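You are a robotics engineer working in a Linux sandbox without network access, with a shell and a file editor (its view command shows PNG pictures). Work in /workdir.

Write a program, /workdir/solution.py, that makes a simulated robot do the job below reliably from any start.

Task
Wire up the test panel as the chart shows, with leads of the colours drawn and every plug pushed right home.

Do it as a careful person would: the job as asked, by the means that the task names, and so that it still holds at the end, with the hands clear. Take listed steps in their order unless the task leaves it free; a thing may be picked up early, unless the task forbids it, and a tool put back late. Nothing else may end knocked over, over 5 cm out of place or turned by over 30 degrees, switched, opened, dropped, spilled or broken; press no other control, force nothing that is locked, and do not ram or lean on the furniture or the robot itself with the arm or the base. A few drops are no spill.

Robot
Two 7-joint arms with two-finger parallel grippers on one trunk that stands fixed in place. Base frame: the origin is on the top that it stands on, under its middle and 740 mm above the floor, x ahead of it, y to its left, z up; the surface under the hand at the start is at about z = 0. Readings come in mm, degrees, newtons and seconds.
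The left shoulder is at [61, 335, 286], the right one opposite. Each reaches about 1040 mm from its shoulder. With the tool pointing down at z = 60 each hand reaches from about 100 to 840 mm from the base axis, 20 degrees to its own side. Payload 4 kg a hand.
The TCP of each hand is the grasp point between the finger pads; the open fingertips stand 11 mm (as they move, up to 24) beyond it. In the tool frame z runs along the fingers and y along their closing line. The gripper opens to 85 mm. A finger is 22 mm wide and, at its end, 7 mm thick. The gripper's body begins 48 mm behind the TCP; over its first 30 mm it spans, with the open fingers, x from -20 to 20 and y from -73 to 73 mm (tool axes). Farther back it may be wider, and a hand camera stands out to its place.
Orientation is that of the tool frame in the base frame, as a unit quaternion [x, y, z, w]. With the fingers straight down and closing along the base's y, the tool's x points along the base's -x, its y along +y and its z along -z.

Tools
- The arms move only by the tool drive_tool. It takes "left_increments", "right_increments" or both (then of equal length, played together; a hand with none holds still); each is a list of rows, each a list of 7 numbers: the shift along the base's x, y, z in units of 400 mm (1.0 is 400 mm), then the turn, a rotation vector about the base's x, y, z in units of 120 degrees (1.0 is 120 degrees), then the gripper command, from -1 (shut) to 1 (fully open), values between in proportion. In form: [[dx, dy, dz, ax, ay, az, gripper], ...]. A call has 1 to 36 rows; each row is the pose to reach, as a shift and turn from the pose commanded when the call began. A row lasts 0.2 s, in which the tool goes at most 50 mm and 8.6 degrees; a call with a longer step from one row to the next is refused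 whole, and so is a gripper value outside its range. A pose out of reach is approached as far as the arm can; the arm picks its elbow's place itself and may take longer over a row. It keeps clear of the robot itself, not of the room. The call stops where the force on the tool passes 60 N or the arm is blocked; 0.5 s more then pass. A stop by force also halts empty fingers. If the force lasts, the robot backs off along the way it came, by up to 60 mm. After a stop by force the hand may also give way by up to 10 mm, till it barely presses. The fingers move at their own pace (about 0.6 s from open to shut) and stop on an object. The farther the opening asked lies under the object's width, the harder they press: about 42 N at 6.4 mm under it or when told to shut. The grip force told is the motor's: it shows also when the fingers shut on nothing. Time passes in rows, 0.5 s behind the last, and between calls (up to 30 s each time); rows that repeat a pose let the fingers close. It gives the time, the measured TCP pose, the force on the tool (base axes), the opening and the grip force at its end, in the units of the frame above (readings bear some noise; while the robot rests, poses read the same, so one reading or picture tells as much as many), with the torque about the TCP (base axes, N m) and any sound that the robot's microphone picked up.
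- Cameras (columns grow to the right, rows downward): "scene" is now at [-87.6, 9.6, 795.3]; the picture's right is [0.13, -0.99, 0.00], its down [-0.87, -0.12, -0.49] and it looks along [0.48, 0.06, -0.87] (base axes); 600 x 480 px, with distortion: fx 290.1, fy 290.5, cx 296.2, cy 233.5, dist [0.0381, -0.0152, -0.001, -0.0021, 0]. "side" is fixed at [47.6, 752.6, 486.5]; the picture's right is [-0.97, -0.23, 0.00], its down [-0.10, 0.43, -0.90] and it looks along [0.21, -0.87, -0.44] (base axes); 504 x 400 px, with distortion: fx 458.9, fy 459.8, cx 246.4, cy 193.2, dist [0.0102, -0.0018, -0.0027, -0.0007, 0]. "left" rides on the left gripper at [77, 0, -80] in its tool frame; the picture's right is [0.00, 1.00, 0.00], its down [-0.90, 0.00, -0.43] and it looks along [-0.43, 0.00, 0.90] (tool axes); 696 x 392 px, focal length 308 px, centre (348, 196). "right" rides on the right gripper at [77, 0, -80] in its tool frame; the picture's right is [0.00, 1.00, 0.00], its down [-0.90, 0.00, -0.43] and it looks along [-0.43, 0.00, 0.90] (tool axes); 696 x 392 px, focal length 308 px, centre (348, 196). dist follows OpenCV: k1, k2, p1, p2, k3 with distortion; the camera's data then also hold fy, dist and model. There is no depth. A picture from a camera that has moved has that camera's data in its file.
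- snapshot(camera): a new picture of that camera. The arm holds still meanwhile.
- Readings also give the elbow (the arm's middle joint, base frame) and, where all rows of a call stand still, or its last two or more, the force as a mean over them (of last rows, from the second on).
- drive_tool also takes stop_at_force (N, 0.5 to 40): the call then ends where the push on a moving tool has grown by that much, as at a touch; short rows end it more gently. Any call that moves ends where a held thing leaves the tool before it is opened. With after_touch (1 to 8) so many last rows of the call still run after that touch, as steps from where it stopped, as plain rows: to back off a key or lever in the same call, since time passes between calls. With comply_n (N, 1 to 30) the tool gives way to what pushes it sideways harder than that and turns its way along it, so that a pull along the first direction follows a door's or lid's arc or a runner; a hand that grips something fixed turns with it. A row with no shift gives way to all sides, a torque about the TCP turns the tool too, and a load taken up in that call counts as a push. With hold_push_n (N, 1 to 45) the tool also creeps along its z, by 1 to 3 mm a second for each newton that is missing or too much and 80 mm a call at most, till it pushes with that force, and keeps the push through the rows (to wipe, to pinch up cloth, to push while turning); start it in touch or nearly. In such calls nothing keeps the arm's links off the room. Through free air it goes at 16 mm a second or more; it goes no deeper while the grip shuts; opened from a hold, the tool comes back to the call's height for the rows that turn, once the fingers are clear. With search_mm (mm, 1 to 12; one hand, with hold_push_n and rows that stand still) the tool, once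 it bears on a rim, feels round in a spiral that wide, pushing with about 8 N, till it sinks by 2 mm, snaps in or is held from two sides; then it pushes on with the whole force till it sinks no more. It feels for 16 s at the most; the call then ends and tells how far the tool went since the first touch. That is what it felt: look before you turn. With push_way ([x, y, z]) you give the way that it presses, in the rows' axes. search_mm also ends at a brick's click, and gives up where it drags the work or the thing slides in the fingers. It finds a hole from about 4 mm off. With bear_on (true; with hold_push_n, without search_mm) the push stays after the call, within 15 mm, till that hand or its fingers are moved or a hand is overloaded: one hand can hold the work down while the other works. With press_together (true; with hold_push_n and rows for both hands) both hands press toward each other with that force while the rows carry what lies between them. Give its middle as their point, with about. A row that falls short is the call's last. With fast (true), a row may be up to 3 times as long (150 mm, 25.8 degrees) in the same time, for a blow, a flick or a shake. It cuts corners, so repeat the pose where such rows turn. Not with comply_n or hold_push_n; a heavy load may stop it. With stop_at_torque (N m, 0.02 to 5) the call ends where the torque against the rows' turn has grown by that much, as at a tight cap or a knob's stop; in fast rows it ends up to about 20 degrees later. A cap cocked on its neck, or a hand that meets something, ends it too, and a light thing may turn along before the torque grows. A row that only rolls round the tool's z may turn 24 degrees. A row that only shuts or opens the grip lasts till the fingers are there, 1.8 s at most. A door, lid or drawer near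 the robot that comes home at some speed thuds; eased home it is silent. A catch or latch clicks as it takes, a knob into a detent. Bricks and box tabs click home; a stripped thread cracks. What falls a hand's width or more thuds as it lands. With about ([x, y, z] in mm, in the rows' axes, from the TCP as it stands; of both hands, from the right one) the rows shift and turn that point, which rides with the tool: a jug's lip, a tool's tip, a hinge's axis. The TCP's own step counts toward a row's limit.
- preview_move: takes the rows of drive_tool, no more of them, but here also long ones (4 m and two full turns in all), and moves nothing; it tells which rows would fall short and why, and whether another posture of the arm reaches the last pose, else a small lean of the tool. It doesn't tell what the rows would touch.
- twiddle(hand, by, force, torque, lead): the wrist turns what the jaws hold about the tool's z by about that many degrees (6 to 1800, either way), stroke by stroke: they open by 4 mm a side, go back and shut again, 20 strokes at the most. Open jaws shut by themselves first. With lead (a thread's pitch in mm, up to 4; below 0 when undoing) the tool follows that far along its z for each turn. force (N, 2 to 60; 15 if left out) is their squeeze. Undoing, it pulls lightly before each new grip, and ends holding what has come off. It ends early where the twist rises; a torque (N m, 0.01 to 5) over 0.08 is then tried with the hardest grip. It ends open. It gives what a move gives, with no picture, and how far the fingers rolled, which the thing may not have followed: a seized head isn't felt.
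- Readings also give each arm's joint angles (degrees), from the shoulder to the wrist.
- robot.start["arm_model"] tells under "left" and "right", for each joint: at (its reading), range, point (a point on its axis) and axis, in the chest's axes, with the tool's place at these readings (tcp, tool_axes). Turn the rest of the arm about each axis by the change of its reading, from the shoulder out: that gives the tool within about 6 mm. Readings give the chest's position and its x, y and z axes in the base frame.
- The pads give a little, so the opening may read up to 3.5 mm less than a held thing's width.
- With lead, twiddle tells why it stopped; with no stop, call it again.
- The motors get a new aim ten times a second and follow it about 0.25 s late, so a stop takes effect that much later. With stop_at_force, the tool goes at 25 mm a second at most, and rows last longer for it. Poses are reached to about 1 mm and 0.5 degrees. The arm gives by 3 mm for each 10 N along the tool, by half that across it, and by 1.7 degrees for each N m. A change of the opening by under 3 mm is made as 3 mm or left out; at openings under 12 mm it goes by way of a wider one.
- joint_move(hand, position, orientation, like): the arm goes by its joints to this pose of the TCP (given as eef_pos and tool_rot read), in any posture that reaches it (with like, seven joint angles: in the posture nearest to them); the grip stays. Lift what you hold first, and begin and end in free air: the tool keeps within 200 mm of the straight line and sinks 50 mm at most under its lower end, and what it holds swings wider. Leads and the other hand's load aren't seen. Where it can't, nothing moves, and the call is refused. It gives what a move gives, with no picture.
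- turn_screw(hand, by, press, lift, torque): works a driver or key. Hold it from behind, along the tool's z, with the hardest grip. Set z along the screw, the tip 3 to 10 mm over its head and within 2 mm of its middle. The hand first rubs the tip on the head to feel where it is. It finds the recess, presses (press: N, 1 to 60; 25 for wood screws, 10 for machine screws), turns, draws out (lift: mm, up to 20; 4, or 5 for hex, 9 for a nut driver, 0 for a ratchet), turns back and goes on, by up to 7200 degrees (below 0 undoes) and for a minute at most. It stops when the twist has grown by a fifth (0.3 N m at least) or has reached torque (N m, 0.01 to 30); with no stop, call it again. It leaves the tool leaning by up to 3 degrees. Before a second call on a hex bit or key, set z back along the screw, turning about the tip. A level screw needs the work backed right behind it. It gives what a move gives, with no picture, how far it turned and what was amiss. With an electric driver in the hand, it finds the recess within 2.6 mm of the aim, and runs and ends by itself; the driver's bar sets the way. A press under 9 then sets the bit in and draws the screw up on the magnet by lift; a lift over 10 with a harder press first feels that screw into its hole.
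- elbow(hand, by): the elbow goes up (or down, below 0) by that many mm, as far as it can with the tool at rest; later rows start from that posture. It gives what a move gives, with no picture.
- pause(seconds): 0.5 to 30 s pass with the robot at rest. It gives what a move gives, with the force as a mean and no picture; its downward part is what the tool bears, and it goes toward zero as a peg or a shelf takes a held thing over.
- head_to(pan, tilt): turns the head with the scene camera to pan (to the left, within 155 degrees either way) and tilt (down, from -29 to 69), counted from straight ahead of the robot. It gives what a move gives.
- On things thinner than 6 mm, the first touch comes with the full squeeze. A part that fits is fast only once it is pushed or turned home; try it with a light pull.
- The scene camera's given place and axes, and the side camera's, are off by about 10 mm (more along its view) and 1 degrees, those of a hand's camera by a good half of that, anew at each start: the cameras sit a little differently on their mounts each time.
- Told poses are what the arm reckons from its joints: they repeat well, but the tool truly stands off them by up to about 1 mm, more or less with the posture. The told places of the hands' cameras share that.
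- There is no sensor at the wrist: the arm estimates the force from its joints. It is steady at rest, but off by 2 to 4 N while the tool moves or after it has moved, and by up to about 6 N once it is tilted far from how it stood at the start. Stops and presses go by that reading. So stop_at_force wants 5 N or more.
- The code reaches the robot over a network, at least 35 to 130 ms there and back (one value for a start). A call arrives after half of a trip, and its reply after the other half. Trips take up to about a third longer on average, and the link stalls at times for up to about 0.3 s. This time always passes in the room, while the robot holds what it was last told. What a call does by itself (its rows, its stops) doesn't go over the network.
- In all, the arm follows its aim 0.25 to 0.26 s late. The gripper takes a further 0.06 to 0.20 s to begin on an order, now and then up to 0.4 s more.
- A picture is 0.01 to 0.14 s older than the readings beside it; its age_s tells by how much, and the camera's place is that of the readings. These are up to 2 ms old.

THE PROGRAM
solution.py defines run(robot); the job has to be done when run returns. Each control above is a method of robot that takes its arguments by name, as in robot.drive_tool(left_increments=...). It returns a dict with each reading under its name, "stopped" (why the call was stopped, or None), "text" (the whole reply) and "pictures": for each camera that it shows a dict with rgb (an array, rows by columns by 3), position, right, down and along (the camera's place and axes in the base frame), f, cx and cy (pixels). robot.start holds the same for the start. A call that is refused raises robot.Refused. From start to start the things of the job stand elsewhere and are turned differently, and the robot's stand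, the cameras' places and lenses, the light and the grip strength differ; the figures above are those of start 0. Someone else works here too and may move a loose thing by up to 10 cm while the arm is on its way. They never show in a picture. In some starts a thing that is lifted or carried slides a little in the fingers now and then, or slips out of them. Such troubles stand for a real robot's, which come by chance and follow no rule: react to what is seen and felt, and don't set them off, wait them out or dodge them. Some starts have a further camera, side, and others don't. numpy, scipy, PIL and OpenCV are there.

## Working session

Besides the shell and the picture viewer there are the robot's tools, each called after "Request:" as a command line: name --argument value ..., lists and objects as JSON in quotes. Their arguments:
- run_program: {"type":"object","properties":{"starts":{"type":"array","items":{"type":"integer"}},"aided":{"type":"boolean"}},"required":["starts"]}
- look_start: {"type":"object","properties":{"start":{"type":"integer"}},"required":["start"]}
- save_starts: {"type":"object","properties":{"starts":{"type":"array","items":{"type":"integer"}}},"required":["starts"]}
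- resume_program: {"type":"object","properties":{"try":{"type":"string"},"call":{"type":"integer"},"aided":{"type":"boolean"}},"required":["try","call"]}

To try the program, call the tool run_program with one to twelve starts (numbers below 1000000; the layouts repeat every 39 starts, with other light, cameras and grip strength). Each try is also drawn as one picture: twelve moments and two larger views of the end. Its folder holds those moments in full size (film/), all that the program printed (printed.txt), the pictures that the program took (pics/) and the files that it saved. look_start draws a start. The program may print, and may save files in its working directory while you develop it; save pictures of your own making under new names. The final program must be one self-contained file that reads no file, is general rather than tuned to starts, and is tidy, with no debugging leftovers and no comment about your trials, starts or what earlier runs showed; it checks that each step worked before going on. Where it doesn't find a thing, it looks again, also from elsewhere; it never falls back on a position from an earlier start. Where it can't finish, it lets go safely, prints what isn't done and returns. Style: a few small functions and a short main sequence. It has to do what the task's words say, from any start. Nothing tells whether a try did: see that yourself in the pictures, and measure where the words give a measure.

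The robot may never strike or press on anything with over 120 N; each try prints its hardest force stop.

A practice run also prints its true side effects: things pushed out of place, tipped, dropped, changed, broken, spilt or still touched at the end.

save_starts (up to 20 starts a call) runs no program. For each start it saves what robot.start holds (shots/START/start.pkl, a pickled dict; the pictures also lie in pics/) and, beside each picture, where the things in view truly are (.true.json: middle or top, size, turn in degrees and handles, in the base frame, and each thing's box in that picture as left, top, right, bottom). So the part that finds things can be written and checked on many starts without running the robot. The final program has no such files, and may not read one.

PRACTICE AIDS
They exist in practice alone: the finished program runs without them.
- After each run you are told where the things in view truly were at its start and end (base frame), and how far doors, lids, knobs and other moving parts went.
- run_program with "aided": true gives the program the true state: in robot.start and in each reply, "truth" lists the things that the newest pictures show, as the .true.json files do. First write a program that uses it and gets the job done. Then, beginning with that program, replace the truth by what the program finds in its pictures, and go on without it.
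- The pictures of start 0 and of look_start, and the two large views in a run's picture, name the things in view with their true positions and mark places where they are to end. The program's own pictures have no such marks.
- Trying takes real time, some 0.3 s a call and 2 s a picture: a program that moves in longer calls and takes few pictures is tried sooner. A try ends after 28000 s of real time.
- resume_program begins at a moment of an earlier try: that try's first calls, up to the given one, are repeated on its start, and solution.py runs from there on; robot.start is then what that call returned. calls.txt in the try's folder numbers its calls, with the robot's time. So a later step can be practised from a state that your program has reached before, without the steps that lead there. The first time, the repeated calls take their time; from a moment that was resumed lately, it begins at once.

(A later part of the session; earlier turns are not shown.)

```bash
cd /workdir && cat solution.py | tail -n +621
```

```text
def grasp_on(bench, plug, twist=0, tilt=0):
    """A grasp on a lying plug's barrel; it is true if the plug can be put into a socket from it."""
    place = along_plug(plug, GRIP_ON_PLUG - 3 * ramp(-tilt, 0, 8))
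    pose = within_reach(pose_at(place, wrap(plug[3] + twist, -80), tilt), may_tilt=False, spare=4)
    skew, roll = abs(wrap(2 * twist)) / 2, abs(pose[5])
    strain = abs(within_reach(pose, spare=4) - pose).max() + max(abs(pose[3] + 80) - 150, 0) + max(roll - 13, 0) / 4
    opening, true = max(24 - roll, 18) + 0.5 * skew, twist == 0 and abs(tilt) <= 8
    dip = np.sin(np.radians([abs(tilt), roll])) @ [11, opening / 2 + 7]
    pose[:3] += turn_of(pose).apply([0, 0, max(dip - 0.5, 1.2)])
    cost = (1.5 * abs(tilt) + roll) * (1 + 0.05 * skew) + 0.4 * skew + 0.1 * abs(twist) + 25 * (not true)
    return Grasp(cost + 40 * strain + 15 * max(5 - bench.clearance(pose, opening), 0), pose, opening, true)


def best_grasp(bench, plug):
    plain = grasp_on(bench, plug)
    twists = [flip + skew for flip in (0, 180) for skew in (0, -20, 20, -40, 40)]
    others = (grasp_on(bench, plug, *way) for way in product(twists, (0, 4, -4, 8, -8, 15, -15, 22, -22, 30)))
    return plain if plain.cost == 0 else min(others, key=lambda grasp: grasp.cost)


def effort(survey, colour, plug):
    """How awkward a plug is to pick up, counting the leads round it and the failures at its place."""
    room = apart(survey.clutter(colour, plug), along_plug(plug, GRIP_ON_PLUG)).min(initial=22)
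    return best_grasp(survey.bench, plug).cost + 3 * (22 - room) + 80 * survey.bench.failed(plug)


def roomiest(bench, plugs, wish, clutter, room):
    """Of the poses that a plug might be laid in, one near the wish that is clear of leads and easy to get at."""
    def cost(plug):
        nearest = apart(clutter[:, None], along_plug(plug, [-40, -15, 10, 28])).min(initial=room)
        grasp = min((grasp_on(bench, plug, tilt=tilt) for tilt in (0, 8)), key=lambda option: option.cost)
        tight = max(room - 15 - bench.clearance(grasp.pose, grasp.opening), 0)
        return 0.2 * apart(plug, wish) + 1.5 * (room - nearest) + 2 * grasp.cost + tight

    return min(plugs, key=cost)


def cord_behind(bench, view, colour, plug):
    """How plainly a cord leads away over the table from the plug's tail, from 0 to 1."""
    rays = along_plug(plug, TAIL_END) + heading(plug[3] + np.r_[130:231:2])[:, None] * np.r_[6:34:2][:, None]
    return (view.sample(view.colours[colour], rays) * bench.open_table(view, rays)).mean(1).max()


def look_closely(bench, colour, rough):
    """The exact pose of the plug that lies about there."""
    for _ in range(3):
        view = bench.look_from(pose_at(rough, best_grasp(bench, rough).pose[3], z=70), 50.0)
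        plugs = [plug for plug, _ in spot_parts(view, colour, rough, 60) if apart(plug, rough) < 28]
        if not plugs:
            break
        found = min(plugs, key=lambda plug: apart(plug, rough))
        guesses = [np.r_[along_plug(found, shift), found[3] + flip, 0] for shift in (-12, -6, 0) for flip in (0, 180)]
        fits = [fit_plug(view, colour, guess, (8, 8, 0.7, 15, 2)) for guess in guesses]
        plug, quality = max(fits, key=lambda fit: fit[1] + 0.4 * cord_behind(bench, view, colour, fit[0]))
        if quality > 0.6 and abs(wrap(plug[3] - rough[3])) < 40:
            return plug
        rough = plug
    raise Trouble(f"no {colour} plug lies where one seemed to be")


def hover(bench, grasp):
    bench.travel(grasp.pose + np.r_[turn_of(grasp.pose).apply([0, 0, 20]), 0, 0, 0], grasp.opening, floor=50)


def close_on(arm, grasp):
    if not arm.go(grasp.pose, speed=40, stop_at_force=12):
        arm.go(arm.at + [0, 0, 1.5, 0, 0, 0])
    arm.grip(0)


def grasp_on_cord(bench, view, colour, plug):
    """A grasp on a bare piece of cord close behind the plug; None if the hand can get at none."""
    tail = along_plug(plug, TAIL_END)
    cords = [np.r_[cord[:2], CORD_GRIP_HEIGHT, wrap(2 * cord[3], -40) / 2, 0]
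             for cord, score in spot_parts(view, colour, tail, 80, cord_scores, 0.35) if score > CLEAR]
    grasps = [best_grasp(bench, cord) for cord in sorted(cords, key=partial(apart, tail))[:5]]
    return min((grasp for grasp in grasps if grasp.cost < 110),
               key=lambda grasp: grasp.cost + apart(grasp.pose, tail), default=None)


def draw_clear(bench, colour, plug):
    """Draws a plug away by its cord from a place where it was not to be had; tells whether the cord was caught."""
    def room(pose):
        return 10 * min(bench.clearance(pose, 24), 5) + apart(clutter, pose).min(initial=30) + apart(pose, plug)

    clutter = Survey(bench).add(*bench.panel.local(plug[:3])[:2], 130).clutter(colour, plug)
    arm, grasp = bench.arm, grasp_on_cord(bench, bench.arm.look(), colour, plug)
    if grasp is None:
        return False
    hover(bench, grasp)
    close_on(arm, grasp)
    if caught := arm.width > 1.0:
        goals = [within_reach(grasp.pose + np.r_[70 * heading(way, 8), 0, 0, 0]) for way in range(0, 360, 20)]
        arm.go(arm.aim + [0, 0, 10, 0, 0, 0], max(goals, key=room), speed=20, stop_at_force=10)
    arm.grip(20)
    return caught


def pick_up(bench, colour, rough):
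    """Takes the plug by its barrel and finds how it sits in the hand."""
    arm = bench.arm
    bench.failures.append(rough)
    if bench.failed(rough) > 1 and draw_clear(bench, colour, rough):
        raise Trouble(f"a {colour} plug had to be drawn clear first")
    plug = look_closely(bench, colour, rough)
    plug[2] = max(plug[2], PLUG_RADIUS)
    grasp = best_grasp(bench, plug)
    if bench.clearance(grasp.pose, grasp.opening) < -1.5:
        raise Trouble(f"the hand cannot get at a {colour} plug")
    hover(bench, grasp)
    seen, quality = fit_plug(arm.look(), colour, plug, (4, 4, 0.5, 8, 3))
    if quality < 0.4 or apart(seen, plug) > 4:
        raise Trouble(f"the {colour} plug has moved")
    close_on(arm, grasp)
    if not 10 < arm.width < 13:
        raise Trouble(f"the fingers did not close on the {colour} plug")
    bench.failures.pop()
    back = turn_of(arm.at).inv()
    ahead, _, up = back.apply(seen[:3] - arm.at[:3])
    backward = abs(wrap(plug[3] - arm.at[3])) > 90
    held = Held(colour, np.r_[ahead, 0, max(up, -7), 180 * backward, arm.at[4] if backward else -arm.at[4]],
                grasp.true and up > SHALLOW)
    return in_hand(arm.look(), held, (3, 1, 0.25, 0.5, 2)) if held.true else held


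def in_hand(view, held, slack):
    """The held plug as the picture shows it between the fingers."""
    plug, quality = fit_plug(view.from_hand(), held.colour, held.plug, slack)
    return held._replace(plug=plug) if quality > 0.2 else held._replace(true=False)


def pose_holding(held, plug):
    """The hand's pose that puts the held plug level at a place, with reach to spare for a push."""
    pose = pose_at(plug, plug[3], -held.plug[4] * np.cos(np.radians(held.plug[3])))
    for push in (35, 0):
        pose[3] = wrap(pose[3] + plug[3] - bearing(turn_of(pose).apply(heading(*held.plug[3:]))), -80)
        pose[:3] = along_plug(plug, push) - turn_of(pose).apply(held.plug[:3])
        pose = within_reach(pose, may_tilt=False)
    pose[:3] = plug[:3] - turn_of(pose).apply(held.plug[:3])
    return pose


def carry(arm, *poses, speed=160.0, **options):
    if not arm.go(*map(within_reach, poses), speed=speed, rest=3, **options) or arm.width < 6:
        raise Trouble(f"a plug was not brought to its place: {arm.stopped}")


def trail_lead(bench, landing, yaw, toward):
    """Gently lifts the held lead off the table, stands its free plug on the landing and draws the cord out."""
    arm, way_x = bench.arm, max(bench.panel.origin[0] - 60, 260)
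    backward = 180 * (abs(toward[3] - bench.panel.yaw) > 90)
    over = landing + HANG_BEHIND * heading(yaw)
    carry(arm, pose_at(arm.aim, *arm.aim[3:], z=150), pose_at([way_x, arm.aim[1], HANG_HEIGHT], -backward),
          stop_at_force=15)
    carry(arm, pose_at([way_x, over[1], HANG_HEIGHT], -backward), pose_at(over, yaw - backward, z=HANG_HEIGHT))
    carry(arm, pose_at(over, yaw - backward, z=TOUCH_HEIGHT),
          pose_at(toward, (yaw - backward + toward[3]) / 2, z=150), speed=110)


def lay_down(bench, held, plug):
    arm, pose = bench.arm, pose_holding(held, plug)
    bench.travel(pose + [0, 0, 14, 0, 0, 0])
    arm.go(pose + [0, 0, 1, 0, 0, 0], speed=40, stop_at_force=10)
    arm.grip(24)


# ---------------------------------------------------------------- plugging in

def plug_before(panel, socket, gap):
    """The pose of a plug in line with the socket, its barrel that far from the panel."""
    return np.r_[panel.point(-BARREL_FRONT - gap, SOCKET_OFFSETS[socket], SOCKET_HEIGHT), panel.yaw, 0]


def socket_shift(view, panel, socket):
    """How far from their known places the socket and those near it show in this view."""
    seen = {index: pixel for index, pixel in sight_sockets(view, panel, 3.5).items() if abs(index - socket) <= 3}
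    shifts = []
    for index, pixel in seen.items():
        there, left, up = view.pixels(panel.socket(index) + np.vstack([np.zeros(3), panel.axes.T[1:]]))
        shifts.append(panel.axes[:, 1:] @ np.linalg.solve(np.c_[left - there, up - there], pixel - there))
    return np.median(shifts, 0) if shifts else np.zeros(3)


def push_home(bench):
    """Pushes on until the plug snaps in or the push is hard, and lets go; tells whether it snapped."""
    arm, way, snapped = bench.arm, heading(bench.panel.yaw), False
    for _ in range(12):
        moved = arm.go(arm.aim + np.r_[3.5 * way, 0, 0, 0], speed=20)
        if snapped or not moved or -arm.force @ way > 45:
            break
        snapped = "snap" in arm.reply["text"]
    snapped = snapped or "snap" in arm.reply["text"]
    arm.go(arm.aim + np.r_[((arm.at - arm.aim)[:3] @ way + 1) * way, 0, 0, 0], speed=40)
    arm.grip(24)
    return snapped


def enter_socket(bench, held, socket):
    """Feels the held plug's pin into the socket; gives whether it is in, and how the plug now sits."""
    arm, panel = bench.arm, bench.panel
    target, way = plug_before(panel, socket, PIN_TIP - BARREL_FRONT + STAND_OFF), heading(panel.yaw)
    bench.travel(pose_holding(held, target))
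    view = arm.look()
    held = after_slip(view, held)
    _, _, up, _, pitch = held.plug
    if not held.true or up < SHALLOW or abs(pitch) > 14:
        return False, held
    start = pose_holding(held, target + np.r_[socket_shift(view, panel, socket) + [0, 0, 0.3], 0, 0])
    arm.settle(start + np.r_[(STAND_OFF - 6) * way, 0, 0, 0], 0.8)
    arm.go(arm.aim + np.r_[14 * way, 0, 0, 0], speed=15, stop_at_force=10)
    if arm.width > 6 and (arm.at - start)[:3] @ way < STAND_OFF + 4.5:
        arm.go(arm.aim, hold_push_n=10, search_mm=7, push_way=way.tolist())
    if arm.width > 6 and (arm.at - start)[:3] @ way >= STAND_OFF + 4.5:
        return True, held
    arm.go(start, speed=60, rest=1)
    return False, after_slip(arm.look(), held)


def after_slip(view, held):
    """The held plug, with its new pose if it has slid in the fingers."""
    if view.opening < 6:
        raise Trouble(f"the {held.colour} plug slipped out of the fingers")
    now = in_hand(view, held, (0.4, 1, 3, 0.5, 6))
    slid = np.abs(now.plug - held.plug) > [1.5, 1.5, 2.5, 2, 4.5]
    return now if slid.any() or not now.true else held


def seat_gap(bench, socket):
    """How far the plug in the socket stands out of its seat; None if the picture does not tell."""
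    panel, colour = bench.panel, bench.seated[socket]
    view = bench.look_from(panel.pose(-42, SOCKET_OFFSETS[socket], 66), 36.0)
    places = np.array([plug_before(panel, socket, gap) for gap in range(-2, 16)])
    scores = plug_scores(view, colour, places[:, :3], panel.yaw)
    plug, quality = fit_plug(view, colour, places[scores.argmax()], (4, 1, 0.1, 1, 0.2), ("front", "pin"))
    return -BARREL_FRONT - panel.local(plug[:3])[0] if quality > 0.5 and scores.max() > 0.2 else None


def grip_seated(bench, socket, gap=0.0):
    """Takes hold of the plug that stands in a socket."""
    arm, held = bench.arm, Held(bench.seated[socket], np.r_[8.0, 0, -1, 0, 0], True)
    pose = pose_holding(held, plug_before(bench.panel, socket, gap))
    bench.travel(pose + [0, 0, 22, 0, 0, 0], 24, floor=65)
    arm.go(pose, speed=40, stop_at_force=10)
    arm.grip(0)
    if arm.width < 9:
        del bench.seated[socket]
        arm.grip(24)
        raise Trouble(f"socket {socket + 1} has lost its plug")
    return held


def is_home(bench, socket, snapped=True):
    """Looks whether the plug is home, more strictly if it did not snap in; in doubt pushes it once more."""
    gap = seat_gap(bench, socket)
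    if snapped and gap is not None and gap < HOME_GAP:
        return True
    grip_seated(bench, socket, gap or 0.0)
    snapped_now, gap = push_home(bench), seat_gap(bench, socket)
    if gap is None:
        return snapped or snapped_now
    return gap < HOME_GAP + 0.8 * snapped


def pull_out(bench, socket):
    """Draws a plug straight out of its socket, and keeps hold of it."""
    arm, held = bench.arm, grip_seated(bench, socket)
    carry(arm, arm.aim - np.r_[45 * heading(bench.panel.yaw), 0, 0, 0], speed=15)
    del bench.seated[socket]
    return in_hand(arm.look(), held, (3, 1, 0.25, 0.5, 2))


def plug_in(bench, held, socket, clutter):
    """Pushes the held plug home in the socket; if that does not work, lays it down and takes it anew."""
    panel, offset = bench.panel, SOCKET_OFFSETS[socket]
    for _ in range(4):
        entered, held = enter_socket(bench, held, socket) if held.true else (False, held)
        if entered:
            bench.seated[socket] = held.colour
            if is_home(bench, socket, snapped=push_home(bench)):
                return
            held = pull_out(bench, socket)
        spots = [np.r_[panel.point(x, offset + y, PLUG_RADIUS), panel.yaw, 0]
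                 for x, y in product(range(-170, -50, 16), range(-96, 33, 8))]
        spot = roomiest(bench, spots, panel.point(-75, offset, 0), clutter, 22)
        lay_down(bench, held, spot)
        held = pick_up(bench, held.colour, spot)
    raise Trouble(f"the {held.colour} plug does not go home in socket {socket + 1}")


# ---------------------------------------------------------------- the job

RIGHT_ARM_UP = [45, 4, -20, 8, 0, 10, 140]
LEFT_ARM_READY = [0, 25, -70, 80, -160, -90, -70]
PARKING_FROM = 385
CORD_CURL = 45
ALL_OVER = [(-90, y, 190) for y in (-300, -100, 100, 300, 480)]


def swing(robot, hand, place, turn, joints):
    """A move by the joints; it is asked for again if no way is found."""
    for tries_left in reversed(range(8)):
        try:
            return robot.joint_move(hand=hand, position=place.tolist(), orientation=turn.as_quat().tolist(),
                                    like=joints)
        except robot.Refused:
            if not tries_left:
                raise


def stow_right_arm(robot):
    """Stands the right arm straight up, out of the left one's way."""
    model = robot.start["arm_model"]["right"]
    place, turn = np.array(model["tcp"]), Rotation.from_matrix(np.transpose(model["tool_axes"]))
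    for axis, point, was, angle in reversed(list(zip(model["axis"], model["point"], model["at"], RIGHT_ARM_UP))):
        joint = Rotation.from_rotvec(np.multiply(axis, angle - was), degrees=True)
        place, turn = joint.apply(place - point) + point, joint * turn
    swing(robot, "right", place + robot.start["chest position"], turn, RIGHT_ARM_UP)


def take_posture(arm):
    """Brings the left arm into the posture in which its wrist has most room to turn."""
    ready = pose_at([290, 60, 370])
    arm.go(within_reach(pose_at(arm.aim, *arm.aim[3:], z=max(arm.aim[2], 320))))
    arm.go(ready)
    arm.take_reply(swing(arm.robot, "left", *tool_of(ready), LEFT_ARM_READY))


def measure_panel(bench, first_view):
    """Measures the panel and the camera's mounting error from close by; both end sockets have to show."""
    arm, views = bench.arm, [first_view]
    high = [(-70, 100, 150, -25, 15), (-70, -100, 150, 25, 15)]
    low = [(-50, -180, 70), (-60, -40, 60, -25), (-60, 0, 70, 0, 25), (-65, 90, 60, 25), (-50, 180, 70)]
    for stations, leeway in ((high, 14), (low, 12), ([], 3)):
        views += [bench.look_from(bench.panel.pose(*station)) for station in stations]
        bench.panel, arm.mount = adjust(views, bench.panel, arm.mount, leeway)
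    if not {0, 11} <= {index for view in views for index in sight_sockets(view, bench.panel, 3)}:
        raise Trouble("the row of sockets does not end where it seemed to")
    return bench


def find_panel(arm):
    for x, y, yaw in [(270, 0, 0), (230, -100, 0), (230, 100, 0), (300, -150, -15), (300, 150, 15)]:
        arm.go(pose_at(arm.aim, *arm.aim[3:], z=225), pose_at([x, y, 225], yaw, 25), rest=1)
        view = arm.look()
        if panel := spot_panel(view):
            with suppress(Trouble):
                return measure_panel(Bench(arm, panel), view)
    raise Trouble("the panel is not to be seen")


def read_chart(bench):
    for x, y, z, tilt in [(-10, 0, 300, 40), (-10, 70, 320, 45), (-10, -70, 320, 45), (-70, 0, 280, 50)]:
        if links := chart_links(bench.look_from(bench.panel.pose(x, y, z, tilt=tilt))):
            return links
    raise Trouble("the chart cannot be read")


def left_end(survey, colour, plug):
    """Of a lead's two plugs that lie side by side, rather the left one: the cord will then hang untwisted."""
    x, y, _ = survey.bench.panel.local(plug[:3])
    ends = [end for end in survey.add(x - 40, y + 30, 190).plugs(colour, 0.45)
            if apart(end, plug) < 100 and abs(wrap(2 * (end[3] - plug[3]))) < 90]
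    return min(ends + [plug], key=lambda end: effort(survey, colour, end) - 1.2 * end[1])


def park(bench, survey, colour, plug):
    """Lays a lead that is in the way on the free table beside the panel."""
    def room(lane):
        free = apart(clutter[:, None], lane).min(0, initial=65)
        return free.mean() + free[:7].min() + free[-7:].min() - 0.2 * lane[0, 1]

    panel = bench.panel
    clutter = survey.add(40, PARKING_FROM, 300).clutter(colour, plug)
    lane = max((panel.point(np.arange(-40, 230, 10), PARKING_FROM + y, 0) for y in range(0, 91, 10)), key=room)
    spot = np.r_[lane[-4, :2], PLUG_RADIUS, panel.yaw, 0]
    held = pick_up(bench, colour, plug)
    trail_lead(bench, lane[0], panel.yaw, pose_holding(held, spot))
    lay_down(bench, held, spot)


def clear_span(bench, first, second, colour):
    """Parks the loose leads of other colours that the link's cord would cover."""
    left, right = SOCKET_OFFSETS[first] + 30, SOCKET_OFFSETS[second] - 90
    for _ in range(4):
        survey = Survey(bench).add(-120, (left + right) / 2)
        in_way = [(other, plug) for other in INKS if other != colour for plug in survey.plugs(other)
                  if max(right, -190) < bench.panel.local(plug[:3])[1] < left]
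        if not in_way:
            break
        other, plug = min(in_way, key=lambda found: found[1][1])
        park(bench, survey, other, left_end(survey, other, plug))


def choose_lead(survey, colour):
    """The plug to begin a link with: easy to take and well to the left; else the far one of a parked lead."""
    def parked(plug):
        return survey.bench.panel.local(plug[:3])[1] > PARKING_FROM - 30

    def cost(plug):
        x, y, _ = survey.bench.panel.local(plug[:3])
        return effort(survey, colour, plug) + (220 - 0.2 * x if parked(plug) else -0.2 * y)

    if all(map(parked, survey.plugs(colour))):
        survey.add(70, PARKING_FROM + 30, 300)
    return left_end(survey, colour, min(survey.search(colour, ALL_OVER), key=cost))


def choose_landing(bench, socket, clutter):
    """Where the free plug of the lead in this socket had best come to lie, and the cord's bearing to there."""
    panel, offset = bench.panel, SOCKET_OFFSETS[socket]
    before = panel.point(-50, offset, 0)
    spots = [np.r_[place, bearing(place - before) + CORD_CURL, 0]
             for x, y in product(range(-175, -5, 15), range(-185, -50, 15))
             if 110 < apart(place := panel.point(x, offset + y, PLUG_RADIUS), before) < 185]
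    landing = roomiest(bench, spots, panel.point(-100, offset - 155, 0), clutter, 45)[:3]
    return landing, wrap(bearing(landing - before), -90)


def plug_first_end(bench, socket, colour):
    """Plugs a lead in, anew if it is in already, with its other plug on free table.

    Gives that plug's likely place, and where plugs of its colour lay before.
    """
    survey, seat = Survey(bench).add(-120, SOCKET_OFFSETS[socket] - 90), plug_before(bench.panel, socket, 30)
    plug = seat if socket in bench.seated else choose_lead(survey, colour)
    clutter = survey.clutter(colour, plug)
    landing, outward = choose_landing(bench, socket, clutter)
    held = pull_out(bench, socket) if socket in bench.seated else pick_up(bench, colour, plug)
    trail_lead(bench, landing + 50 * heading(outward), min(outward + 180, 50), pose_holding(held, seat))
    plug_in(bench, held, socket, clutter)
    return landing, survey.plugs(colour, 0)


def plug_second_end(bench, first, socket, landing, earlier):
    """Plugs in the free end of the lead that hangs from the first socket."""
    def doubt(plug):
        lead = survey.grid[survey.lead_at(colour, bench.panel.point(-50, SOCKET_OFFSETS[first], 0))]
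        unmoved = any(apart(plug, other) < 10 and abs(wrap(plug[3] - other[3])) < 25 for other in earlier)
        return apart(plug, landing) + 150 * (apart(lead, plug).min(initial=99) > 10) + 200 * unmoved

    if socket in bench.seated:
        return
    survey, colour, (x, y, _) = Survey(bench), bench.seated[first], bench.panel.local(landing[:3])
    stations = [(-120, y + 50, 230), (x, y, 150, -30), (-90, SOCKET_OFFSETS[first], 150, 20), (-200, y, 270)]
    plug = min(survey.search(colour, stations, lambda end: doubt(end) < 350), key=doubt)
    plug_in(bench, pick_up(bench, colour, plug), socket, survey.clutter(colour, plug))


def let_go(bench):
    """Sets down whatever is in the fingers and lifts the hand clear."""
    arm = bench.arm
    if arm.opening == 0 and arm.width > 2 and arm.at[2] > 20:
        x, y, _ = bench.panel.local(arm.at[:3])
        with suppress(Trouble):
            bench.travel(bench.above(bench.panel.pose(np.clip(x, -90, -55), y, 16), 24))
    arm.grip(max(arm.opening, 24))
    arm.go(within_reach(pose_at(arm.aim, *arm.aim[3:], z=max(arm.aim[2], 160))), speed=120)


def persist(step, bench, *details):
    """Does a step; after trouble lets go and begins it anew. Gives its result, or None if it never works."""
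    for _ in range(5):
        try:
            return step(bench, *details)
        except Trouble as trouble:
            print(f"Trying again: {trouble}.")
            let_go(bench)
            take_posture(bench.arm)
    return None


def wire(bench, first, second, colour):
    """Does what is still missing of a link; a lead whose free plug is not to be had is laid out anew."""
    if second in bench.seated:
        first, second = second, first
    if first not in bench.seated:
        persist(clear_span, bench, first, second, colour)
    for _ in range(3):
        if second not in bench.seated and (hints := persist(plug_first_end, bench, first, colour)):
            persist(plug_second_end, bench, first, second, *hints)


def inspect(bench):
    """Looks at each plug in the panel once more; gives the sockets whose plug is home."""
    return {socket for socket in sorted(bench.seated, reverse=True) if is_home(bench, socket)}


def wire_all(bench, links):
    """Wires the links and checks them, in a few rounds; gives those that are not done."""
    for _ in range(3):
        for link in links:
            wire(bench, *link)
        home = persist(inspect, bench) or set()
        undone = [link for link in links if not home.issuperset(link[:2])]
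        if not undone:
            break
    return undone


def run(robot):
    arm = Arm(robot)
    try:
        stow_right_arm(robot)
        take_posture(arm)
        bench = find_panel(arm)
        for first, second, colour in wire_all(bench, read_chart(bench)):
            print(f"Not done: the {colour} lead from socket {first + 1} to socket {second + 1}.")
    except (Trouble, robot.Refused) as trouble:
        print(f"Not done: the wiring is unfinished; {trouble}.")
    arm.grip(max(arm.opening, 24))
    arm.go(within_reach(pose_at(arm.aim, *arm.aim[3:], z=max(arm.aim[2], 300))))
```

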